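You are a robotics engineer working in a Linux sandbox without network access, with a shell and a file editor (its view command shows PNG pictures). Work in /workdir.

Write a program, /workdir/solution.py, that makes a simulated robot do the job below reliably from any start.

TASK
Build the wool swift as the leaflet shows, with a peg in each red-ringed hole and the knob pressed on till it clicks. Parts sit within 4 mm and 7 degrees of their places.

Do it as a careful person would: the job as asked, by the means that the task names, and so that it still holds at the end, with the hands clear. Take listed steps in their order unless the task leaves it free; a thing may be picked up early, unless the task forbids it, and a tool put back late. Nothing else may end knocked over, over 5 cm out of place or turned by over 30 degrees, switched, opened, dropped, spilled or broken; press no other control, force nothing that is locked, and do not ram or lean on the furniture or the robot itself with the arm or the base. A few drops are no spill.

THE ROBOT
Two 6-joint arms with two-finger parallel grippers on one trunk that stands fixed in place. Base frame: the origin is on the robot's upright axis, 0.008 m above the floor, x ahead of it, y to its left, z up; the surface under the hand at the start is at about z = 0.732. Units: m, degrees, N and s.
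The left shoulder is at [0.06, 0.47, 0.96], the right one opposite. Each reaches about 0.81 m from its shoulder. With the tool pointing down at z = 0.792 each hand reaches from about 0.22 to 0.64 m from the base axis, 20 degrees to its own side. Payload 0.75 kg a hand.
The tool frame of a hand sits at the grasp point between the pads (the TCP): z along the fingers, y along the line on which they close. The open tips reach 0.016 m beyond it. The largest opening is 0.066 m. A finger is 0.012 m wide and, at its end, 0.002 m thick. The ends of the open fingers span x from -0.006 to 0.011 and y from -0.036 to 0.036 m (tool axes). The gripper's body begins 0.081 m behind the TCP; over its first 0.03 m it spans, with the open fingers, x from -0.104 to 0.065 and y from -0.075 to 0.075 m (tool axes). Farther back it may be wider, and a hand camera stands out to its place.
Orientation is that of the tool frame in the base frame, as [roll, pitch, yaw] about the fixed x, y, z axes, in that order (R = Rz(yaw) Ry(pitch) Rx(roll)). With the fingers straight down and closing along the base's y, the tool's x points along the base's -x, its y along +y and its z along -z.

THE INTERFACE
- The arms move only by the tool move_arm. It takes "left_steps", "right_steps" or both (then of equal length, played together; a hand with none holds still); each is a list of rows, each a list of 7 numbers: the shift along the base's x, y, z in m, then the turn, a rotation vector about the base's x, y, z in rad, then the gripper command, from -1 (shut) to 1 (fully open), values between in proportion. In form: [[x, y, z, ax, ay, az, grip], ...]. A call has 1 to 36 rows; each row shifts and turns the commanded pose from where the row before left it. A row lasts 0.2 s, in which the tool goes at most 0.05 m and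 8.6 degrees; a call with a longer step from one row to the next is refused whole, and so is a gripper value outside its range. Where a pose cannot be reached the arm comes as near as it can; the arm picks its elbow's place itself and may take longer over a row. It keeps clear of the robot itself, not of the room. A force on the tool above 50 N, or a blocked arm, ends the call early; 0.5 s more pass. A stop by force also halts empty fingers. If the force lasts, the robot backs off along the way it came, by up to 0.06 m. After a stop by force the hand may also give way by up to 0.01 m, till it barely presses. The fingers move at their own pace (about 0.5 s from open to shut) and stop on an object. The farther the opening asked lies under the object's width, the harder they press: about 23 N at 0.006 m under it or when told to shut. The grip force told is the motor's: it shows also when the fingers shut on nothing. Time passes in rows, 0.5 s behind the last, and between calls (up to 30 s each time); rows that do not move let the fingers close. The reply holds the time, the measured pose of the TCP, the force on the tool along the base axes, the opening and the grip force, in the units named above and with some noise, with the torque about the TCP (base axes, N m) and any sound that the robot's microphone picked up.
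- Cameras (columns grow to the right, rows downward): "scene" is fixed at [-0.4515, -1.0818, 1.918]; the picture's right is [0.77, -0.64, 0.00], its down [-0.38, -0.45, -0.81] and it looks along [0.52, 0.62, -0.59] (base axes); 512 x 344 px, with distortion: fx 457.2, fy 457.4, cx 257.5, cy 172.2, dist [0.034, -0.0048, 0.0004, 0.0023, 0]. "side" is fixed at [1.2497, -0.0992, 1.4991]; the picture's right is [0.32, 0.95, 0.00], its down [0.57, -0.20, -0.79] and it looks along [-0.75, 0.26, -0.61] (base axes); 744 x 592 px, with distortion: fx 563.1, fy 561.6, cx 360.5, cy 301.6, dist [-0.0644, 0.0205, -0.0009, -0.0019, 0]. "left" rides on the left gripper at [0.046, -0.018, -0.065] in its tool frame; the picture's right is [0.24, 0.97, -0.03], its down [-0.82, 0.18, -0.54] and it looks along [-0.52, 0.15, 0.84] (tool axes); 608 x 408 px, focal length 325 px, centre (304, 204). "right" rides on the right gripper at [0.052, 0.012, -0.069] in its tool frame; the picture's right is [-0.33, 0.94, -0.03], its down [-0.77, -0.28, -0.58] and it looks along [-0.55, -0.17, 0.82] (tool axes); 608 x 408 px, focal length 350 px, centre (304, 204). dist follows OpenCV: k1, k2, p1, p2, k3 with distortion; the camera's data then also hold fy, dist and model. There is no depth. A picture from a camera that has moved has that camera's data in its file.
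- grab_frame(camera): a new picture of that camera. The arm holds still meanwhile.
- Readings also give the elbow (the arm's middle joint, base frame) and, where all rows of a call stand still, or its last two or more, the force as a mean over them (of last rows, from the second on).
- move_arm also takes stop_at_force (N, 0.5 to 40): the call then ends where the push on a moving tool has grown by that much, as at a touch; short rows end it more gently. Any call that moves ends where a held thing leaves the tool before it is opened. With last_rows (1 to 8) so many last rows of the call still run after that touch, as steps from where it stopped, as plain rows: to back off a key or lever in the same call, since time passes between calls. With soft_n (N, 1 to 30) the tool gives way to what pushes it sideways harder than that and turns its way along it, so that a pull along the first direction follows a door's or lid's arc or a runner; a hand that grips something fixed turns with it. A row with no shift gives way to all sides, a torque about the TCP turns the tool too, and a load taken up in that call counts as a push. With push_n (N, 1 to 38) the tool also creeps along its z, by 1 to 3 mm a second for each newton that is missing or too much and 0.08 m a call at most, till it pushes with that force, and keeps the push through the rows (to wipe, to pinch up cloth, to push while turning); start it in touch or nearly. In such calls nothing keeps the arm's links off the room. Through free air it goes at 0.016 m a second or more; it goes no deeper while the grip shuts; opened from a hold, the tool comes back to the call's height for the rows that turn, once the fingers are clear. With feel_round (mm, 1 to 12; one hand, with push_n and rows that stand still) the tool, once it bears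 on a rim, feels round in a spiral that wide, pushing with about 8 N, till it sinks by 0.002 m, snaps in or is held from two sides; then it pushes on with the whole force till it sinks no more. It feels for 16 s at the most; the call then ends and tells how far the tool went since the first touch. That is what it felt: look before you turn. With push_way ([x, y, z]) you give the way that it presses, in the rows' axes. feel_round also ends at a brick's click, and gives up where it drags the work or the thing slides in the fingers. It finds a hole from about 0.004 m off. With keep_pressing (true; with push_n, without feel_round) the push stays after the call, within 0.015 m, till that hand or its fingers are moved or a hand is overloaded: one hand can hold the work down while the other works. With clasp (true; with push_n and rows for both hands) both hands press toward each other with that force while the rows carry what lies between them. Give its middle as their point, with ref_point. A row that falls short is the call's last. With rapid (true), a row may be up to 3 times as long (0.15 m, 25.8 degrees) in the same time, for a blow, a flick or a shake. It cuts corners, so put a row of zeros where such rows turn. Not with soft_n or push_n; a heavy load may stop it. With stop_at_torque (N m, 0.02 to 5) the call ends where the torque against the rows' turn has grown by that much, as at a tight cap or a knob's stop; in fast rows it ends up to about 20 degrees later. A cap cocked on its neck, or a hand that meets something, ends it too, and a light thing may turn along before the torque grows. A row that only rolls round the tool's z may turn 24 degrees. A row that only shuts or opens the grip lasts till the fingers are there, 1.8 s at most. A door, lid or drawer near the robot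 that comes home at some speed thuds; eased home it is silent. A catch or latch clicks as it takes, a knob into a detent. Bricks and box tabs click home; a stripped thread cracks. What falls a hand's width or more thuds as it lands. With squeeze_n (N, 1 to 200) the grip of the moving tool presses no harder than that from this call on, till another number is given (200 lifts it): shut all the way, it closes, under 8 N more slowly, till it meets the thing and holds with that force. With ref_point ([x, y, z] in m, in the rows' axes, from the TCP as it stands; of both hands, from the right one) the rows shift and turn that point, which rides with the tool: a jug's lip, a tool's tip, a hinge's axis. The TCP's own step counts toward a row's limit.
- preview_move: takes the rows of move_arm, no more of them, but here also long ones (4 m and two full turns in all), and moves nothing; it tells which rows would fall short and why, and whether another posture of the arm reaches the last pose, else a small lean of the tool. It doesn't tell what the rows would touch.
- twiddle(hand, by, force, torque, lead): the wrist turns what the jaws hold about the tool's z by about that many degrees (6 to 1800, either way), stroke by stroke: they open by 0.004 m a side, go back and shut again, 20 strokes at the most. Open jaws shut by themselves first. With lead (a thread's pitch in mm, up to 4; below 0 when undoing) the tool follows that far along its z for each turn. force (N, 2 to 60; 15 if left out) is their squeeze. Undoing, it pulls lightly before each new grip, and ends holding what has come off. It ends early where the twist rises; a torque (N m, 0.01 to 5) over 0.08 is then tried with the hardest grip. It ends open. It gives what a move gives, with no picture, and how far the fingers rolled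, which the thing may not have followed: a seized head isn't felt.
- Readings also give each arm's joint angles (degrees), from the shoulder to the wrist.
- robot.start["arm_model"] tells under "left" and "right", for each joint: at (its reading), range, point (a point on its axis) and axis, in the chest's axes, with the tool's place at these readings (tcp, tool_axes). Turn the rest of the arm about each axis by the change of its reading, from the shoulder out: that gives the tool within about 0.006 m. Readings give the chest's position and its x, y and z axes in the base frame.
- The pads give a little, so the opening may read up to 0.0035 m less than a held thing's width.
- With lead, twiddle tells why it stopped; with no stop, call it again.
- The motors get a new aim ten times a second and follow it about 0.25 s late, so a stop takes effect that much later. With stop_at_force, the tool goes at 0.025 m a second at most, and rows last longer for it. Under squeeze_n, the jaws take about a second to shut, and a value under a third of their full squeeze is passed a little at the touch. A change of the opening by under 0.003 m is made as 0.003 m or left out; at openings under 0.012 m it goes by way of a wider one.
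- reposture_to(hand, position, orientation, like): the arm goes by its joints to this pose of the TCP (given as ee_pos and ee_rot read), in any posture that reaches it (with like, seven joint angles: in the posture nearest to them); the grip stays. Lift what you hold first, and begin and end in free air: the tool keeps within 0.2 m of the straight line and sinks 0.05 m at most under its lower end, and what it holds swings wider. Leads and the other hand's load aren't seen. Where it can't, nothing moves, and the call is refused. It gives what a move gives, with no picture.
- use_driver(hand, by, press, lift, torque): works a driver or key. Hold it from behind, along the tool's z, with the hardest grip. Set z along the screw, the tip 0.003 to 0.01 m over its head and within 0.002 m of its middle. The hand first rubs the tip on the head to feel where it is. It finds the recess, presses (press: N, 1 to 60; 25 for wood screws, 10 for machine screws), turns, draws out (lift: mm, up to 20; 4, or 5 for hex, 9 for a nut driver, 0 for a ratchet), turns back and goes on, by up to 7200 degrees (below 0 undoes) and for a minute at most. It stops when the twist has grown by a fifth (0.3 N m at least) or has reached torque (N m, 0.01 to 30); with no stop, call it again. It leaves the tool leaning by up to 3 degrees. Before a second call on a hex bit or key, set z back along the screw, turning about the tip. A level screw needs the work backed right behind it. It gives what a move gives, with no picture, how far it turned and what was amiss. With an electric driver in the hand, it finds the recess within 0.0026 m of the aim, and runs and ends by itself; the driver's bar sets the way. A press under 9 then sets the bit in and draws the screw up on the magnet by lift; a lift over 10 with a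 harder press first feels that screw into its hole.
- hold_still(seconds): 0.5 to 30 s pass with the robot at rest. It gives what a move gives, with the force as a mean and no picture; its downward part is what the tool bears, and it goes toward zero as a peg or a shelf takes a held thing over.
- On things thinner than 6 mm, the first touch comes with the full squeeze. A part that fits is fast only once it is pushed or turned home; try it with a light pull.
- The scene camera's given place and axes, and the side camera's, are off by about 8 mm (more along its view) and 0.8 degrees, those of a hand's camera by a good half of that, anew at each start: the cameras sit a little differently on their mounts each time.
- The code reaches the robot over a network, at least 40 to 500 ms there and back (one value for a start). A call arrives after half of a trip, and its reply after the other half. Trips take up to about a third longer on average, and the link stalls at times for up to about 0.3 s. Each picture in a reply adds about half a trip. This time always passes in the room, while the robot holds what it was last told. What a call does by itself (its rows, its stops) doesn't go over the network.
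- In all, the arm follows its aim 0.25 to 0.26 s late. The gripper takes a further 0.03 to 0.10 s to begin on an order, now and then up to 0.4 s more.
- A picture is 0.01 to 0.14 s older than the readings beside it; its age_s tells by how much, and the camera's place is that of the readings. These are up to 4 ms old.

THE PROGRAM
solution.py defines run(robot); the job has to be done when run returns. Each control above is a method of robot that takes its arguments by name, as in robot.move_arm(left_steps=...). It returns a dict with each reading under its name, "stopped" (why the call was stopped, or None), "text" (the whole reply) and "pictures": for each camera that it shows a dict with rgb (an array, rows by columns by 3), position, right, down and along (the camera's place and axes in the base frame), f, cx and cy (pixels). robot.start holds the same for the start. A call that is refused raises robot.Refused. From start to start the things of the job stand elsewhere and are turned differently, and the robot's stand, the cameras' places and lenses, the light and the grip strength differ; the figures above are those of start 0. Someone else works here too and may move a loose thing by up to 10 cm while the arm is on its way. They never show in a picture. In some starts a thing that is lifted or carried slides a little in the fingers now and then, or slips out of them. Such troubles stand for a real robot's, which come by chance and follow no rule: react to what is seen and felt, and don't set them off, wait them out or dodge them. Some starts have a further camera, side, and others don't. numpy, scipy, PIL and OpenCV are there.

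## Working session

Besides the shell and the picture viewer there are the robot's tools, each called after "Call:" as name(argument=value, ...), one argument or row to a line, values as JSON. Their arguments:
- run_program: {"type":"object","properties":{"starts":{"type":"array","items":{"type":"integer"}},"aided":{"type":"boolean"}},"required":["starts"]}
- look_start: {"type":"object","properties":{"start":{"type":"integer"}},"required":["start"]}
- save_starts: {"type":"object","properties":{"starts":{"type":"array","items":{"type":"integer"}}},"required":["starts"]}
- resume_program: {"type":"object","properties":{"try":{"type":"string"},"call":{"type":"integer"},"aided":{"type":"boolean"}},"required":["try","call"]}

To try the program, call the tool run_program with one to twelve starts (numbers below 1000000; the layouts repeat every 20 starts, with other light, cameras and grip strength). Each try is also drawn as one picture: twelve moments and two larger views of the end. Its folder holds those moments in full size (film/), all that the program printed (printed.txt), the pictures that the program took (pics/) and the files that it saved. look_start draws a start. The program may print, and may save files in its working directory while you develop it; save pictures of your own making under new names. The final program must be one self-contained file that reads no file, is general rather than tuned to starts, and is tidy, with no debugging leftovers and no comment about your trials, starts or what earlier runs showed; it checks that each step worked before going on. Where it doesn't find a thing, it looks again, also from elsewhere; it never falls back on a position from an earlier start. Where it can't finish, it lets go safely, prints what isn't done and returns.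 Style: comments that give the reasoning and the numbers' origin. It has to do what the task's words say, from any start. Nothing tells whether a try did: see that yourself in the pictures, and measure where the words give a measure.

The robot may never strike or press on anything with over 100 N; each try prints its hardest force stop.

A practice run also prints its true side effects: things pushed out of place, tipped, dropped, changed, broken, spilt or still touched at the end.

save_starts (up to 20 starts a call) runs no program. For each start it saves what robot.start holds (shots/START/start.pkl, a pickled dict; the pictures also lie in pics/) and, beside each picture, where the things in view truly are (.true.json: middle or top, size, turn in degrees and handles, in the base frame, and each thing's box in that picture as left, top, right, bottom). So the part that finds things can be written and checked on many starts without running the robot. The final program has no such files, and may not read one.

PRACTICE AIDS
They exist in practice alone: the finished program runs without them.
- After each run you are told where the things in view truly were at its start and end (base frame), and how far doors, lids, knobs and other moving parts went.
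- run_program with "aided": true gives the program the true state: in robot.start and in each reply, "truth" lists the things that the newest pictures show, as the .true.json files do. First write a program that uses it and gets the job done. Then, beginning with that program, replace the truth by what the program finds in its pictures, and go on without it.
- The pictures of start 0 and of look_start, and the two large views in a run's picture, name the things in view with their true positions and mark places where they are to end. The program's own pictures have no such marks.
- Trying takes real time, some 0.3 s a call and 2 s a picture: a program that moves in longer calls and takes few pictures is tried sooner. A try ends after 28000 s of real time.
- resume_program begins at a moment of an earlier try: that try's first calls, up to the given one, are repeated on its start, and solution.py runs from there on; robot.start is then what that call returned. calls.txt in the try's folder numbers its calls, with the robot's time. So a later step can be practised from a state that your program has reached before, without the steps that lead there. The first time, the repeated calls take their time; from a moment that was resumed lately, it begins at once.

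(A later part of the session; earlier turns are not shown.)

View /workdir/v/a.png

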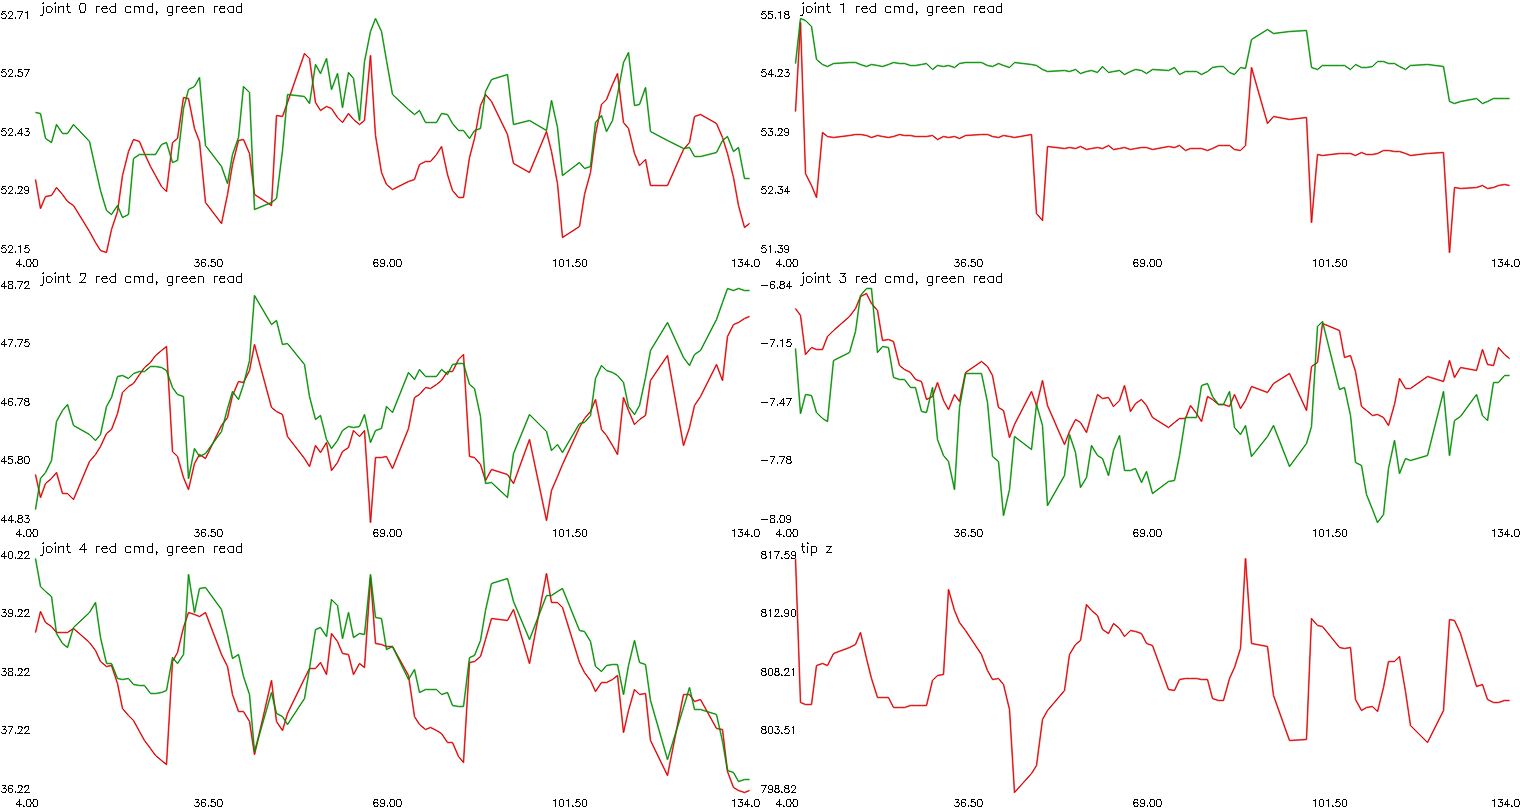

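```bash
cd /workdir && wc -l src/* && cat src/00_head.py src/10_shape.py src/20_arm.py
```

```text
   114 src/00_head.py
   194 src/10_shape.py
   280 src/20_arm.py
   105 src/30_view.py
   107 src/35_calib.py
   120 src/40_fit.py
    95 src/45_search.py
   162 src/50_part.py
   322 src/60_bench.py
   265 src/65_hands.py
   315 src/70_build.py
  2079 total
"""Builds the wool swift: foot, cross foot, spindle, bush, light arm, dark arm, knob, four pegs.

The readings of the arms are degrees off and the holes leave about a millimetre, so the program first
calibrates both arms and hand cameras on the grain of the board's felt. It then finds the parts by fitting
their shapes to the edges in the pictures. Each part is looked at again before it is gripped, in the fingers
over its seat, and after it is let go; a step that did not work is done again from wherever the part lies.

Units are metres and radians; poses are 4 x 4 matrices in the base frame.
"""
import contextlib
import functools
import itertools

import cv2
import numpy as np
from scipy.spatial import ConvexHull
from scipy.spatial.transform import Rotation

MM = 0.001
DEG = np.pi / 180
UP = np.array([0.0, 0.0, 1.0])


class Setback(Exception):
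    """A step went wrong in a way that a fresh look and another try may mend."""


class Unreachable(Setback):
    """A move was not begun, because there is no safe way to make it."""


# ---------------------------------------------------------------- geometry

def rot(vector):
    """Rotation matrix of a rotation vector."""
    return cv2.Rodrigues(np.asarray(vector, float))[0]


def rotvec(matrix):
    return Rotation.from_matrix(matrix).as_rotvec()


def rot_x(angle):
    return rot([angle, 0, 0])


def rot_y(angle):
    return rot([0, angle, 0])


def rot_z(angle):
    return rot([0, 0, angle])


def pose(position=(0, 0, 0), axes=None):
    result = np.eye(4)
    result[:3, 3] = position
    if axes is not None:
        result[:3, :3] = axes
    return result


def inverse(frame):
    return pose(-frame[:3, 3] @ frame[:3, :3], frame[:3, :3].T)


def apply(frame, points):
    return np.asarray(points) @ frame[:3, :3].T + frame[:3, 3]


def shifted(frame, shift):
    return pose(frame[:3, 3] + shift, frame[:3, :3])


def moved(frame, twist):
    """The frame shifted along and turned about its own axes."""
    return frame @ pose(twist[:3], rot(twist[3:6]))


def twist_between(start, end):
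    """The twist for which moved(start, twist) is end."""
    step = inverse(start) @ end
    return np.r_[step[:3, 3], rotvec(step[:3, :3])]


def norm(vectors):
    return np.sqrt(np.sum(np.square(vectors), axis=-1))


def unit(vectors):
    return vectors / np.maximum(norm(vectors), 1e-12)[..., None]


def bearing(vector):
    return np.arctan2(vector[1], vector[0])


def wrap(angle, period=2 * np.pi):
    return (angle + period / 2) % period - period / 2


def tilt_of(frame):
    return np.arccos(np.clip(frame[2, 2], -1, 1))


def blur(image, sigma):
    return cv2.GaussianBlur(image, (0, 0), sigma)


def vertex_offset(before, peak, after):
    """Where a parabola through three equally spaced values has its top, from the middle one."""
    return 0.5 * (before - after) / np.minimum(before + after - 2 * peak, -1e-9)


# ---------------------------------------------------------------- shapes

class Shape:
    """A rigid thing: convex solids, which hide and obstruct, and short pieces of edge to seek in pictures.

    Solids are given by their corners and edges as (middle, span, normal of one face, normal of the other), in mm.
    """

    def __init__(self, solids, edges=(), scale=1.0, spacing=6):
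        hulls = [ConvexHull(np.array(corners, float)) for corners in solids]
        size = scale * MM
        self.planes = [np.unique(hull.equations.round(5), axis=0) * [1, 1, 1, size] for hull in hulls]
        self.corners = np.concatenate([hull.points for hull in hulls]) * size
        self.low, self.high = self.corners.min(0), self.corners.max(0)
        self.middle = (self.low + self.high) / 2
        self.skin = np.concatenate([surface_points(hull, spacing) for hull in hulls]) * size
        self.edges = np.reshape(edges, (-1, 4, 3)) * np.array([size, size, 1, 1])[:, None]

    def outline(self, eye):
        """Middles and spans of the edges that show from here: silhouettes, and creases sharper than 40 degrees."""
        middles, spans, one, other = self.edges.transpose(1, 0, 2)
        faces_one, faces_other = np.sum((eye - middles) * one, 1) > 0, np.sum((eye - middles) * other, 1) > 0
        sharp = np.sum(one * other, 1) < np.cos(40 * DEG)
        shows = (faces_one != faces_other) | (faces_one & sharp)
        return middles[shows], spans[shows]

    def hides(self, points, eye, margin):
        """For each point, whether a solid, grown by the margin, cuts the line from it to the eye."""
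        hidden = np.zeros(len(points), bool)
        for planes in self.planes:
            near, far = (ends @ planes[:, :3].T + planes[:, 3] - margin for ends in (points, eye))
            cut = near / (near - far + 1e-12)
            enters, leaves = np.where(near > 0, cut, 0).max(1), np.where(far > 0, cut, 1).min(1)
            hidden |= (enters < leaves) & ~np.any((near > 0) & (far > 0), 1)
        return hidden

    def contains(self, points):
        return np.any([np.all(points @ planes[:, :3].T + planes[:, 3] < 0, 1) for planes in self.planes], 0)

    def distance(self, points, enough):
        """How near the nearest point comes (below 0: inside); no more than is enough."""
        points = points[np.all((points > self.low - enough) & (points < self.high + enough), 1)]
        if len(points) == 0:
            return enough
        return min((planes[:, :3] @ points.T + planes[:, 3:]).max(0).min(initial=enough) for planes in self.planes)


def surface_points(hull, spacing):
    points = [hull.points]
    for triangle in hull.points[hull.simplices]:
        count = int(1.5 * norm(triangle - np.roll(triangle, 1, 0)).max() / spacing) + 1
        i, j = np.triu_indices(count + 1)
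        points.append(np.c_[i, j - i, count - j] @ triangle / count)
    points = np.concatenate(points)
    _, firsts = np.unique(np.round(points / spacing), axis=0, return_index=True)
    return points[np.union1d(firsts, hull.vertices)]


def box(low, high):
    return list(itertools.product(*zip(low, high)))


def straight_edge(start, end, one, other, piece=9):
    start, end = np.array(start, float), np.array(end, float)
    count = int(norm(end - start) / piece) + 1
    span = (end - start) / count
    return [(start + (k + 0.5) * span, span, one, other) for k in range(count)]


def box_edges(low, high, piece=9):
    edges = []
    for along, a, b in ((0, 1, 2), (1, 2, 0), (2, 0, 1)):
        for sign_a, sign_b in itertools.product((-1, 1), repeat=2):
            one, other = sign_a * np.eye(3)[a], sign_b * np.eye(3)[b]
            start = np.where(one + other > 0, high, low)
            edges += straight_edge(start, np.where(np.arange(3) == along, high, start), one, other, piece)
    return edges


def spokes(count, phase=0.0):
    angles = (np.arange(count) + phase) * 2 * np.pi / count
    return np.c_[np.cos(angles), np.sin(angles), np.zeros(count)]


def rim_edge(middle, diameter, facing):
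    """A hole's rim or a painted ring, on a face that looks up (1) or down (-1)."""
    return [(middle + out * diameter / 2, np.cross(UP, out) * diameter / 4, facing * UP, np.zeros(3))
            for out in spokes(10)]


def turned_shape(profile, scale, bores=()):
    """A part from the lathe, by its (radius, height) from the bottom up, and the bores in its bottom and its top."""
    profile = np.array([(0, profile[0][1]), *profile, (0, profile[-1][1])], float)
    normals = unit(np.diff(profile, axis=0)) @ [[0, -1], [1, 0]]

    def at(flat, out):
        return flat[0] * out + flat[1] * UP

    edges = []
    for corner, below, above in zip(profile[1:], normals, normals[1:]):
        count = 12 + int(corner[0])
        for out in spokes(count):
            span = np.cross(UP, out) * 2 * np.pi * corner[0] / count
            edges.append((at(corner, out), span, at(below, out), at(above, out)))
    solids = []
    for start, end, normal in zip(profile, profile[1:], normals):
        if end[1] > start[1]:
            solids.append([at(flat, out) for flat in (start, end) for out in spokes(12)])
        if end[1] > start[1] + 2:
            for before, out, after in zip(spokes(36, -0.5), spokes(36), spokes(36, 0.5)):
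                edges += straight_edge(at(start, out), at(end, out), at(normal, before), at(normal, after), 6)
    for bore, height, facing in zip(bores, (0, profile[-1, 1]), (-1, 1)):
        edges += rim_edge(height * UP, bore, facing)
    return Shape(solids, edges, scale)


def bar_shape(size, notch_up, scale, holes=(), rings=()):
    """A bar along x, lying on z = 0, with a half-lap notch a millimetre wider than itself and a hole in that."""
    length, width, height = size
    end, side, notch = length / 2, width / 2, width / 2 + 0.5
    web, mouth, facing = (0, height, 1) if notch_up else (height, 0, -1)
    halves = [((notch, -side, 0), (end, side, height)), ((-end, -side, 0), (-notch, side, height))]
    middle = (-notch, -side, min(web, height / 2)), (notch, side, max(web, height / 2))
    edges = [edge for part in (*halves, middle) for edge in box_edges(*part) if abs(abs(edge[0][0]) - notch) > 0.1]
    for x in (-notch, notch):
        wall = np.array([-np.sign(x), 0, 0])
        lip = x * (1 + 0.7 / notch)   # the middle of its chamfer
        edges += straight_edge((lip, -side, mouth - 0.7 * facing), (lip, side, mouth - 0.7 * facing), facing * UP, wall)
        edges += straight_edge((x, -side, height / 2), (x, side, height / 2), facing * UP, wall)
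        for y in (-side, side):
            edges += straight_edge((x, y, height / 2), (x, y, mouth), (0, np.sign(y), 0), wall, 12)
    edges += rim_edge(height / 2 * UP, CENTRE_HOLE, facing) + rim_edge(web * UP, CENTRE_HOLE, -facing)
    for x in holes:
        edges += rim_edge(np.array([x, 0, height - 0.6]), PEG_HOLE, 1)
    for x in rings:
        edges += rim_edge(np.array([x, 0, height]), RING, 1)
    return Shape([box(*part) for part in (*halves, middle)], edges, scale)


def board_shape(scale):
    """The felt board (z = 0 on the felt, y along it) with the pegs' rack and the spindle's block, which are fixed."""
    corners = [np.r_[BOARD[:2] / 2 - inset, 0] for inset in (0, BOARD_RIM)]
    stands = [((26, -368, 0), (143, -264, 12.5)), ((-94, -275, 0), (-57, -238, 22))]
    edges = [edge for corner in corners for edge in box_edges(-corner - UP, corner, 20) if edge[0][2] == 0]
    edges += [edge for stand in stands for edge in box_edges(*stand)]
    return Shape([box(*stand) for stand in stands], edges, scale)


# The kit's sizes in mm, measured in the hand cameras' pictures. One scale for them all is found on the spot.
BOARD, BOARD_RIM = np.array([360.0, 880.0, 10.0]), 6
BLOCK_HOLE, RACK_HOLES = np.array([-76.5, -255, 0]), np.array([(x, y, 1) for x in (44, 124) for y in (-280, -350)])
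FOOT, ARM = (220, 36, 24), (335, 30, 20)
PEG_HOLES = (-150, -113, -76, 76, 113, 150)
CENTRE_HOLE, PEG_HOLE, KNOB_HOLE, RING = 11.8, 10.2, 7.5, 21   # diameters as they show, within the holes' chamfers
SPINDLE = [(4.4, 0), (5, 1), (5, 57.5), (3.25, 57.5), (3.25, 67.5), (2.4, 69)]
BUSH = [(18.2, 0), (19, 0.8), (19, 15.2), (18.2, 16)]
KNOB = [(12, 0), (15, 2.5), (15, 15.5), (12, 21.5), (7, 24), (2, 25.5)]
PEG = [(3.6, 0), (4.5, 1), (4.5, 13), (8, 13), (8, 18), (6.5, 25.5), (6.5, 91), (9.4, 97.7), (9.3, 102), (7.2, 106.5),
       (4.1, 109)]

# The robot's own shapes. A finger's inner face is y = 0 at its tip; it tapers as its own camera shows. The hand's
# body is as described, but split into rails, bracket, cameras and wrist as the fixed cameras show them.
FINGER = Shape([box((-2, 0, 16.4), (8.3, 2.5, 16.4)) + box((-37, 8, -81), (28, 44, -81))])
HAND = Shape([box((-42, -77, -150), (42, 77, -80)), box((-118, -27, -160), (-42, 27, -84)),
              box((42, -45, -110), (68, 45, -62)), box((-38, -38, -238), (38, 38, -150))], spacing=14)
FOREARM_SHAPE = Shape([box((-35, -40, -30), (35, 40, 300))], spacing=30)
PLATFORM = Shape([box((-180, -600, 773), (183, 600, 835))]
                 + [box((-10, y - 70, 835), (130, y + 70, 1000)) for y in (-470, 470)], spacing=200)


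def skin_of(bodies):
    """Points all over some bodies; a body is a shape with its pose."""
    return np.concatenate([apply(frame, shape.skin) for shape, frame in bodies])


def clearance(points, bodies, enough):
    """How near the nearest point comes to any of the bodies; no more than is enough."""
    columns = np.ascontiguousarray(points.T)
    low, high = columns.min(1) - enough, columns.max(1) + enough
    for shape, frame in bodies:
        middle, half = apply(frame, shape.middle), abs(frame[:3, :3]) @ (shape.high - shape.middle)
        if (middle + half > low).all() and (middle - half < high).all():
            enough = shape.distance((frame[:3, :3].T @ (columns - frame[:3, 3:])).T, enough)
    return enough


def hidden_by(bodies, points, eye, margin):
    hidden = np.zeros(len(points), bool)
    for shape, frame in bodies:
        back = inverse(frame)
        hidden |= shape.hides(apply(back, points), apply(back, eye), margin)
    return hidden


# ---------------------------------------------------------------- the arms

# Link lengths as robot.start["arm_model"] gives them; its third joint is a dummy.
JOINTS = [0, 1, 3, 4, 5, 6]
UPPER_ARM = np.array([0.05955, 0.0, 0.3])
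FOREARM = 0.3
WRIST_TO_TCP = 0.1997
# The part of the joints' ranges that keeps off a straight elbow and a straight wrist, and the part that is easy.
USABLE = np.array([[-120, -70, 28, -130, 10, -172], [120, 70, 168, 130, 122, 172]]) * DEG
EASY = np.array([[-80, -30, 70, -40, 35, -90], [80, 52, 140, 40, 100, 90]]) * DEG
FINGERS_DOWN = np.diag([-1.0, 1.0, -1.0])
STIFFNESS = np.array([100, 230, 340, 75, 100, 10])   # of the joints in N m a radian, measured by pressing
FULL_OPENING = 0.066
MAX_ROWS = 36


def eased(rows, gentleness):
    """The shares of a way that are done after each of at least so many rows, starting and ending slowly."""
    share = np.linspace(0, 1, int(np.ceil(rows - 0.01)) + 1)[1:]
    return share - gentleness * np.sin(2 * np.pi * share) / (2 * np.pi)


class Arm:
    """One arm: its kinematics, its calibration, and moves that make up for sag and friction."""

    def __init__(self, robot, name):
        self.robot, self.name = robot, name
        self.side = 1 if name == "left" else -1
        self.shoulder = np.array([0.06, 0.47 * self.side, 0.96])
        self.other = None                # the other arm
        self.trim = np.zeros(6)          # what the command needs beyond the model of sag and friction
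        self.heading = np.zeros(6)       # which way each joint was last driven
        self.opening = FULL_OPENING
        self.held = None                 # the part in the fingers,
        self.hold = None                 # and its pose in the tool frame
        self.clicks = 0                  # how many were heard while this arm moved
        self.cast = np.ones(3)           # by how much its camera overdoes red, green and blue
        self.read(robot.start)
        self.mount = inverse(self.read_pose) @ told_camera_pose(robot.start["pictures"][name])
        self.set_errors(np.zeros(17))
        self.aim = self.joints.copy()
        self.command = self.forward(self.joints + self.lead(self.joints))

    def set_errors(self, errors):
        """Takes on a calibration: six joint zeros, the camera's twist on its mount, the base's shift and tilt."""
        self.errors, self.zero_error = errors, errors[:6]
        self.camera = moved(self.mount, errors[6:12])
        self.base = moved(pose(self.shoulder), np.r_[errors[12:], 0]) @ pose(-self.shoulder)

    def read(self, reply):
        self.reply = reply
        axes = Rotation.from_euler("xyz", reply[self.name + "_ee_rot"], degrees=True).as_matrix()
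        self.read_pose = pose(reply[self.name + "_ee_pos"], axes)
        # The pose is read ten times finer than the joint angles.
        joints = self.solve(self.read_pose)
        self.joints = np.array(reply[self.name + "_joint angles"])[JOINTS] * DEG if joints is None else joints
        self.gap = reply[self.name + "_finger_gap"]

    def links(self, joints):
        """Elbow, wrist and tool pose for these joint angles. The left arm's rolling joints are mirrored."""
        swing, shoulder, elbow, roll, pitch, spin = joints
        upper = rot_z(-self.side * swing) @ rot_y(shoulder)
        fore = upper @ rot_y(elbow)
        axes = fore @ rot_z(-self.side * roll) @ rot_y(pitch) @ rot_z(-self.side * spin)
        elbow_at = self.shoulder + upper @ UPPER_ARM
        wrist_at = elbow_at + fore[:, 2] * FOREARM
        return elbow_at, wrist_at, pose(wrist_at + axes[:, 2] * WRIST_TO_TCP, axes)

    def forward(self, joints):
        return self.links(joints)[2]

    def solve(self, tool):
        """Joint angles for a tool pose (elbow up, wrist bent down), or None if it is out of reach."""
        wrist = tool[:3, 3] - tool[:3, 2] * WRIST_TO_TCP - self.shoulder
        distance, upper = norm(wrist), norm(UPPER_ARM)
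        if not 0.1 < distance < upper + FOREARM:
            return None
        crank = np.arctan2(UPPER_ARM[0], UPPER_ARM[2])
        bend = np.arccos((distance ** 2 - upper ** 2 - FOREARM ** 2) / (2 * upper * FOREARM))
        shoulder = (np.arctan2(norm(wrist[:2]), wrist[2]) - crank
                    - np.arctan2(FOREARM * np.sin(bend), upper + FOREARM * np.cos(bend)))
        swing = bearing(wrist)
        rest = (rot_z(swing) @ rot_y(shoulder + bend + crank)).T @ tool[:3, :3]
        roll, spin = np.arctan2(rest[1, 2], rest[0, 2]), np.arctan2(rest[2, 1], -rest[2, 0])
        return np.array([-self.side * swing, shoulder, bend + crank, -self.side * roll, tilt_of(rest),
                         -self.side * spin])

    def tool_at(self, joints):
        """The true pose of the tool when the joints read these angles."""
        return self.base @ self.forward(joints + self.zero_error)

    @property
    def tool(self):
        return self.tool_at(self.joints)

    def joints_for(self, tool):
        """What the joints read with the tool at a true pose, or None if that is beyond their usable ranges."""
        joints = self.solve(inverse(self.base) @ tool)
        if joints is None:
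            return None
        joints -= self.zero_error
        return joints if np.all((joints > USABLE[0]) & (joints < USABLE[1])) else None

    def reach(self, tool):
        joints = self.joints_for(tool)
        if joints is None:
            raise Unreachable(f"the {self.name} arm cannot reach there")
        return joints

    def strain(self, tool):
        """How awkward a tool pose is: 0 if easy, infinite if it leaves a joint no room for corrections."""
        joints = self.joints_for(tool)
        if joints is None:
            return np.inf
        excess = np.maximum(((joints - EASY) / (USABLE - EASY)).max(0), 0)
        return excess @ excess if excess.max() < 0.85 else np.inf

    def bodies(self, joints, opening):
        """Both fingers, the hand and the forearm."""
        elbow, wrist, tool = self.links(joints + self.zero_error)
        tool = self.base @ tool
        finger = pose([0, opening / 2, 0])
        forearm = rot_z(bearing(wrist - self.shoulder)) @ rot_y(joints[1] + joints[2])
        return [(FINGER, tool @ finger), (FINGER, tool @ np.diag([1, -1, 1, 1]) @ finger), (HAND, tool),
                (FOREARM_SHAPE, pose(elbow, forearm))]

    def laden(self, joints):
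        """The arm's bodies with what it holds."""
        load = [(self.held.shape, self.tool_at(joints) @ self.hold)] if self.held else []
        return self.bodies(joints, max(self.gap, self.opening)) + load

    def lead(self, joints):
        """How far the command has to lie beyond the joint angles that the arm is to come to rest at.

        Measured on this robot: gravity pulls shoulder, elbow and wrist below their command. Friction leaves the
        heavy joints a dead band on either side, which at the shoulder grows with the reach (2.3 degrees at 0.55 m).
        """
        reach = norm(self.forward(joints)[:2, 3] - self.shoulder[:2])
        band = np.clip(3.0 * (reach - 0.22), 0.2, 1.1)
        sag = np.array([0, 0.2 - band, -0.42, 0, -0.35, 0])
        return (sag + self.heading * np.array([0.08, band, 0.15, 0, 0, 0.1])) * DEG

    def row_to(self, joints, wind_up=0.0):
        """The rows that take the command to where the joints read these angles, and by the wind-up beyond."""
        step = joints - self.aim
        self.heading = np.clip(self.heading + step / (0.12 * DEG), -1, 1)
        self.aim = joints
        target = self.forward(joints + self.lead(joints) + self.trim + wind_up)
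        twist = np.r_[target[:3, 3] - self.command[:3, 3], rotvec(target[:3, :3] @ self.command[:3, :3].T)]
        self.command = target
        count = int(max(norm(twist[:3]) / 0.048, norm(twist[3:]) / (8.3 * DEG))) + 1
        return [twist / count] * count

    def play(self, rows):
        grip = 2 * self.opening / FULL_OPENING - 1
        for first in range(0, len(rows), MAX_ROWS):
            steps = [[*map(float, row), float(grip)] for row in rows[first:first + MAX_ROWS]]
            self.read(self.robot.move_arm(**{self.name + "_steps": steps}))
            self.clicks += any(sound in str(self.reply.get("heard")) for sound in ("click", "snap"))
            if self.reply["stopped"] or "out of reach" in self.reply["text"]:
                self.restart()
                raise Setback(f"the {self.name} arm did not get there: {self.reply['stopped'] or 'out of reach'}")

    def restart(self):
        """After a stop the robot goes on from where the arm stands."""
        self.aim, self.command = self.joints.copy(), self.read_pose.copy()
        self.trim, self.heading = np.zeros(6), np.zeros(6)

    def follow(self, *ways):
        """Goes along ways of joint angles, one set to a row. The arm lags by a row, so it waits at the corners."""
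        rows = []
        for way in filter(len, ways):
            rows += [row for joints in way for row in self.row_to(joints)] + [np.zeros(6)]
        self.play(rows)

    def move(self, *ways):
        """Follows longer ways through free air, and learns how the robot's command drifts from the one kept here."""
        self.trim = np.zeros(6)
        self.follow(*ways)
        aimed = self.forward(self.aim)
        self.command = moved(self.command, 0.3 * twist_between(aimed, self.read_pose))
        trace("   move miss", (self.read_pose - aimed)[:3, 3] / MM)

    def line(self, start, end, step=0.02):
        """The straight way between two true tool poses, slow near its ends, or None if it leaves the reach."""
        twist = twist_between(start, end)
        shares = eased(max(norm(twist[:3]) / step, norm(twist[3:]) / (6 * DEG)), 0.7)
        way = [self.joints_for(moved(start, twist * share)) for share in shares]
        return None if any(joints is None for joints in way) else way

    def swing(self, start, end, step=0.035):
        """The way between two sets of joint angles when all joints turn evenly."""
        tools = [self.forward(joints) for joints in np.linspace(start, end, 7)]
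        twists = np.array([twist_between(a, b) for a, b in zip(tools, tools[1:])])
        shares = eased(6 * max(norm(twists[:, :3]).max() / step, norm(twists[:, 3:]).max() / (6.5 * DEG)), 0.25)
        return [start + (end - start) * share for share in shares]

    def glide(self, goal, step=0.012):
        way = self.line(self.tool_at(self.aim), goal, step)
        if way is None:
            raise Unreachable(f"the {self.name} arm cannot reach there")
        self.follow(way)

    def miss(self, goal, point):
        """From where a point of the tool frame is to where it would be with the tool at the goal."""
        return apply(goal, point) - apply(self.tool, point)

    def nudge(self, goal, point, push=0, fine=False, detours=()):
        """One correcting move that brings a point of the tool frame to where the goal pose has it.

        After any move the light joints come to rest some 0.2 degrees off by chance, so not all six coordinates
        can be met. What counts is the point's place in plan; its height and the tool's turn count less.
        A fine move does without the shoulder, and slackens its command so that it does not creep.
        For a push (N) straight down, each joint is wound up by its share of it: merely aiming lower would drag
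        the work outward, since the joints are unequally stiff.
        """
        def error(tool):
            return np.r_[apply(goal, point) - apply(tool, point), rotvec(goal[:3, :3] @ tool[:3, :3].T)]

        now = error(self.tool)
        slope = np.array([now - error(self.tool_at(self.joints + d)) for d in 1e-4 * np.eye(6)]).T / 1e-4
        if fine:
            slope[:, 1] = self.heading[1] = 0
        weighted = slope.T / np.array([0.3 * MM, 0.3 * MM, 0.6 * MM, 0.8 * DEG, 0.8 * DEG, 0.8 * DEG]) ** 2
        cure = np.linalg.solve(weighted @ slope + np.eye(6) / DEG ** 2, weighted)
        # What the last move left undone is partly chance and partly a lasting error: learn a third of it,
        # but not the height that the work holds the tool at.
        undone = np.clip(self.aim - self.joints, -DEG, DEG)
        self.trim += (undone - cure[:, 2] * (slope[2] @ undone) if push else undone) / 3
        self.trim = np.clip(self.trim, -1.5 * DEG, 1.5 * DEG)   # or a blocked hand would press ever harder
        self.aim = self.joints.copy()
        rows = []
        for count, detour in enumerate([*detours, np.zeros(3)], 1):
            step = cure @ now * count / (len(detours) + 1) + cure[:, :3] @ detour
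            rows += self.row_to(self.joints + step, -push * slope[2] / STIFFNESS)
        self.play(rows)

    def settle(self, goal, point, within, height_within=1.5 * MM, tries=10, fine=False):
        """Nudges the tool till the point is at its place."""
        for _ in range(tries):
            miss = self.miss(goal, point)
            if norm(miss[:2]) < within and abs(miss[2]) < height_within:
                break
            self.nudge(goal, point, fine=fine and norm(miss) < 5 * MM)

    def sink(self, way, point, top, bottom, pushes):
        """Lowers the tool in short steps along a way, which gives its pose by a height; returns the last height.

        It is lined up over the top, where it may first touch. It ends at the bottom, at a click, or when each of
        the pushes (N) in turn has failed to get it on.
        """
        def height():
            return -self.miss(way(0), point)[2]

        self.glide(way(top + 6 * MM))
        self.settle(way(top + 3.5 * MM), point, 0.7 * MM)
        trim, clicks, stalls = self.trim.copy(), self.clicks, 0
        for _ in range(50):
            before = height()
            if before < bottom or stalls == len(pushes) or self.clicks > clicks:
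                break
            push = pushes[stalls]
            self.nudge(way(before if push else max(before - 3 * MM, bottom - 1.5 * MM)), point, push)
            trace("   sink", push, height() / MM, self.miss(way(height()), point)[:2] / MM, self.reply[self.name + "_contact_force"])
            stalls = stalls + 1 if before - height() < (1.5 if push else 0.6) * MM else 0
            if not stalls and height() > bottom + 3 * MM:
                self.settle(way(height()), point, 1.3 * MM, tries=2)
        self.trim = trim
        return height()

    def set_opening(self, opening):
        """Moves the fingers alone; they may take 0.5 s to begin and as long again to get there."""
        self.opening = float(np.clip(opening, 0, FULL_OPENING))
        self.play([np.zeros(6)] * 4)

    def grips(self, part):
        """Whether the shut fingers stand as far apart as the part is wide; the pads give by up to 3.5 mm."""
        return -4.5 * MM < self.gap - part.width < 3 * MM
```

```bash
cd /workdir && cat src/65_hands.py
```

```text
# ---------------------------------------------------------------- picking up and putting down

LIFT = 35 * MM                           # clears the deepest hole that a part may stand in
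HOVER = 16 * MM                          # how far over its first touch a held part is looked at
DROP = 5 * MM                            # how far over its hole a peg is let go
PLAYS = np.array([26, 18, 12, 7]) * MM   # how much wider than a part the fingers open; the more, the safer


class Seat:
    """Where a part is to go: its pose there, how far above that it first touches, and what it goes onto."""

    def __init__(self, frame, depth=0.0, bases=(), mouth=None):
        self.pose, self.depth, self.bases = frame, depth, bases
        self.slant = np.zeros(3) if mouth is None else (mouth - frame[:3, 3]) * [1, 1, 0] / depth

    def at(self, height):
        """The part's pose at this height on its way in."""
        return shifted(self.pose, height * UP + self.slant * np.clip(height, 0, self.depth))


class Handler(Bench):
    """Takes parts from where they lie to where they are wanted."""

    @property
    def carrier(self):
        """The arm that holds a part, if any does."""
        return next((arm for arm in self.arms if arm.held), None)

    def track(self, base, views, spread=spreads(3, 1, 1, 3), guesses=()):
        """Corrects the pose of a part of the swift, and of all that moves with it; tells whether it is seen."""
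        before = base.pose
        seen = self.refit(base, views, spread, guesses)
        for rider in base.riders:
            if rider.mounted and rider is not base:
                rider.pose = base.pose @ inverse(before) @ rider.pose
        return seen

    # ---- planning

    def hand_for(self, arm, part, frame, grip, rise=LIFT, openings=None):
        """The cost of the best way round to have a grip on a part at this pose, and its (tool pose, opening).

        The hand has to be able to back off along its fingers, and to rise so far with the part.
        """
        obstacles = self.bodies(part)

        def awkwardness(option):
            tool = option[0]
            return (arm.strain(part.withdrawn(tool, grip)) + arm.strain(shifted(tool, rise * UP))) / 4

        def crowding(option):
            tool, opening = option
            bodies = arm.bodies(arm.reach(tool), opening)
            fingers, rest = skin_of(bodies[:2]), skin_of(bodies[2:])
            # A finger that brushes a loose neighbour only pushes it aside; anything more is out of the question.
            if clearance(fingers, self.fixtures + self.ground, MM) < 0.5 * MM:
                return np.inf
            backed_off = skin_of(arm.bodies(arm.reach(part.withdrawn(tool, grip)), opening)[2:])
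            beside_fingers = clearance(fingers, obstacles, 0.02)
            beside_rest = clearance(np.r_[rest, backed_off], obstacles + self.ground, 0.03)
            if beside_fingers < -4 * MM or beside_rest < 3 * MM:
                return np.inf
            return 3 * np.exp(-beside_fingers / (4 * MM)) + 4 * np.exp(-beside_rest / (8 * MM))

        tools = part.equivalents(frame) @ grip
        from_above = (abs(tools[:, 2, 1]) < part.slant) & (tools[:, 2, 2] < -0.45)
        strains = [(arm.strain(tool), tool) for tool in tools[from_above]]
        return cheapest([(strain + 0.2 * rank ** 2, (tool, opening)) for strain, tool in strains
                         for rank, opening in enumerate(openings or part.girth + PLAYS)], awkwardness, crowding)

    def plan_grip(self, part, seat):
        """The best way to take a part to a seat, as (arm, grip, tool pose, opening); or None."""
        least, best = np.inf, None
        for (cost, grip), arm in itertools.product(sorted(part.grips(), key=lambda pair: pair[0]), self.arms):
            if cost >= least:
                break
            taking, hand = self.hand_for(arm, part, part.pose, grip)
            if cost + taking < least:
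                # Whatever went wrong with an earlier grip may do so again, so unlike ones are preferred.
                cost += sum(2 * np.exp(-norm(twist_between(hand[0], take) / np.repeat([0.02, 20 * DEG], 3)))
                            for take in part.takes)
                cost += taking + self.hand_for(arm, part, seat.pose, grip, seat.depth + HOVER)[0]
                if cost < least:
                    least, best = cost, (arm, grip, *hand)
        trace("plan", part.name, "cost", least)
        return best

    def holds_at(self, part, frame):
        """All the arms and grips that get at a part at this pose, with their costs."""
        options = [(cost + self.hand_for(arm, part, frame, grip)[0], (arm, grip))
                   for cost, grip in part.grips() for arm in self.arms]
        return [option for option in options if option[0] < np.inf]

    def free_places(self, part):
        """Poses for a part on free felt, within easy reach of one hand or midway between both."""
        others = self.bodies(part)
        spots = [apply(self.board, [x, y, 0]) for x in np.linspace(-0.12, 0.12, 7) for y in np.linspace(-0.36, 0.36, 19)]
        rooms = np.array([clearance(spot[None] + 0.01 * UP, others, 0.15) for spot in spots])
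        for handy in itertools.product((0.33, 0.45), (-0.33, -0.18, 0, 0.18, 0.33)):
            spot = spots[np.argmin(norm(np.array(spots)[:, :2] - handy) - 1.5 * rooms)]
            for turn, axes in itertools.product(range(0, 360, 30), part.attitudes()):
                frame = pose(spot, rot_z(turn * DEG)) @ resting(part.shape, axes, 0)
                if clearance(apply(frame, part.shape.skin), others, ROOM) >= ROOM:
                    yield frame

    def stopover(self, part, seat):
        """A free place on the felt where a part can be gripped anew, if no single grip takes it to its seat.

        The hand can turn a part by a quarter at a time, so one that is upside down is first laid on its side.
        """
        def leg(holds, frame):
            return cheapest(holds, lambda hold: self.hand_for(hold[0], part, frame, hold[1])[0])[0]

        legs = [functools.partial(leg, self.holds_at(part, frame)) for frame in (part.pose, seat.pose)]
        _, frame = cheapest([(0, frame) for frame in self.free_places(part)], *legs)
        if frame is None:
            raise Setback(f"no grip takes the {part.name} to its seat")
        trace("stopover", part.name, frame[:3, 3], frame[:3, 2], _)
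        return Seat(frame)

    # ---- picking up

    def pick_up(self, part, views, arm, grip, take, opening):
        """Grips a part that these views have shown, as planned, and lifts it."""
        def approach():
            self.park(arm.other)
            arm.opening = opening
            self.travel(arm, part.withdrawn(take, grip))

        def still_there():
            views.append(View(arm))
            return self.refit(part, views[-1:], spreads(1, 0.5, 0.5, 1)) and self.refit(part, views)

        def drift():
            return apply(part.pose, point) - apply(take, PAD)

        def give_up(reason):
            arm.glide(part.withdrawn(take, grip))
            raise Setback(reason)

        trace("grip", part.name, arm.name, "at", apply(grip, PAD) / MM, "lean", np.arctan2(grip[0, 2], -grip[2, 2]) / DEG, "play", (opening - part.girth) / MM, "take", arm.joints_for(take) / DEG)
        part.takes.append(take)
        point = apply(inverse(part.pose) @ take, PAD)
        approach()
        # Someone may have moved it meanwhile. From straight above a pale peg may not show on the pale rack, though.
        if not still_there():
            if not self.recognise(part, views) or norm(drift()) > 3 * MM:
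                raise Setback(f"the {part.name} has moved")
            approach()
        take = shifted(take, drift())
        arm.settle(part.withdrawn(take, grip), PAD, 1.5 * MM, 3 * MM, 4)
        arm.glide(take @ pose(-3 * MM * UP))
        arm.settle(take, PAD, 1.5 * MM, 2 * MM, 4)
        if not still_there():
            give_up(f"the {part.name} is not seen between the fingers")
        take = shifted(take, drift())
        arm.settle(take, PAD, 1.2 * MM, 1.5 * MM, 6)
        trace("take miss", arm.miss(take, PAD) / MM)
        if norm(arm.miss(take, PAD)) > 4 * MM:
            give_up(f"the fingers do not get round the {part.name}")
        arm.set_opening(0)
        trace("gap", arm.gap / MM, part.width / MM)
        if not arm.grips(part):
            arm.set_opening(opening)
            give_up(f"the fingers missed the {part.name}")
        arm.held, arm.hold = part, inverse(grip)
        arm.glide(shifted(take, LIFT * UP), 6 * MM)   # slowly, out of the hole that it may stand in

    # ---- putting down

    def check_load(self, arm, seat, views):
        """Corrects how the part sits in the fingers and where its bases stand; tells whether the views show it."""
        part, pads = arm.held, arm.tool @ pose(PAD)
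        # The pads fix the part sideways; it may slide between them and swivel about the line that they close on.
        spread = [4 * MM, 0.7 * MM, 5 * MM, DEG, 5 * DEG, DEG, 0]
        for x, swivel, z in itertools.product((0, -2, 2), repeat=3):
            guess = moved(pads, np.array([x, 0, z, 0, swivel, 0, 0]) * spread) @ pose(-PAD) @ arm.hold
            fit = Fit(part.shape, guess, pads, spread, views, self.bodies())
            trace("hold", part.name, (x, swivel, z), "support", fit.support, "state", fit.state * [4, .7, 5, 1, 5, 1, 0], "doubt", fit.doubt(np.zeros(3)) / MM, show=(views, part.shape, fit.pose))
            if fit.support > (PLAIN if x or swivel or z else SEEN) * part.contrast:
                if fit.doubt(np.zeros(3)) > 0.7 * MM:
                    break
                arm.hold = inverse(arm.tool) @ fit.pose
                return all([self.track(base, views) for base in seat.bases])
        return False

    def inspect_load(self, arm, seat):
        """Checks the part over its seat, with the other hand as an onlooker."""
        part, down = arm.held, self.tool_for(arm, seat.pose)
        near = part.shape.skin[norm(part.shape.skin[:, :2]) < 0.06]
        points = np.concatenate([apply(frame, near) for frame in (arm.tool @ arm.hold, seat.pose)])
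        swept = [(shape, tool @ inverse(arm.tool) @ frame) for shape, frame in arm.bodies(arm.joints, FULL_OPENING)
                 for tool in (down, part.withdrawn(down, inverse(arm.hold)))]
        views = [View(arm)]
        for _ in range(3):
            views.append(self.look(points, views, [arm.other], 0.2, swept))
            if self.check_load(arm, seat, views):
                return
        raise Setback(f"the {part.name} or its seat cannot be made out")

    @staticmethod
    def tool_for(arm, frame):
        """The tool pose nearest to the present one that has the held part at a pose, or at one that is as good."""
        turn = bearing((inverse(frame) @ arm.tool @ arm.hold)[:3, 1]) - np.pi / 2
        if isinstance(arm.held, Bar):
            turn -= wrap(turn, np.pi)
        return frame @ pose(axes=rot_z(turn)) @ inverse(arm.hold)

    def carry(self, arm, seat):
        """Takes the held part to just above a seat; returns how far the fingers may open there."""
        _, hand = self.hand_for(arm, arm.held, seat.pose, inverse(arm.hold), seat.depth + HOVER)
        if hand is None:
            raise Setback(f"the {arm.held.name} cannot be put there as it is held")
        tool, opening = hand
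        trace("put", arm.joints_for(tool) / DEG)
        self.park(arm.other)
        self.travel(arm, shifted(tool, (seat.depth + HOVER) * UP))
        if not arm.grips(arm.held):
            raise Setback(f"the {arm.held.name} has slipped")
        return opening

    def lower(self, arm, seat):
        """Lowers the held part into its seat, with a light push at most; tells whether it is well in."""
        turned = inverse(seat.pose) @ self.tool_for(arm, seat.pose)
        height = arm.sink(lambda over: seat.at(over) @ turned, arm.hold[:3, 3], seat.depth, 1.2 * MM, (0, 0, 2, 4, 6))
        arm.follow([arm.joints])   # takes the push off, or the hand would drop as it opens
        return height < max(3 * MM, seat.depth / 5)

    def let_go(self, arm, opening):
        part, here = arm.held, arm.tool
        part.pose, arm.held = here @ arm.hold, None
        arm.set_opening(opening)
        arm.glide(part.withdrawn(here, inverse(arm.hold)))

    def lay_down(self, arm, place):
        """Puts the held part down where a millimetre does not matter."""
        opening = self.carry(arm, place)
        with contextlib.suppress(Setback):
            self.inspect_load(arm, place)
        self.lower(arm, place)
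        self.let_go(arm, opening)

    def put_back(self, arm):
        """Returns the held part to where it was taken from, which may be a hole."""
        self.lay_down(arm, Seat(arm.held.pose, LIFT - HOVER))

    def recover(self):
        """After a setback: sees whether a hand still holds its part, and takes the hands out of the way."""
        arm = self.carrier
        if arm:
            arm.set_opening(0)
            if not arm.grips(arm.held):
                print(f"The {arm.held.name} slipped out of the fingers.")
                trace("DROPPED", arm.held.name)
                under = arm.tool @ arm.hold
                arm.held.pose, arm.held = shifted(under, (self.level - under[2, 3]) * UP), None
        for arm in self.arms:
            with contextlib.suppress(Unreachable):
                if arm.tool[2, 3] < self.level + 0.12:
                    arm.glide(shifted(arm.tool, 0.05 * UP))
        for arm in self.arms:
            with contextlib.suppress(Unreachable):
                self.park(arm)
```

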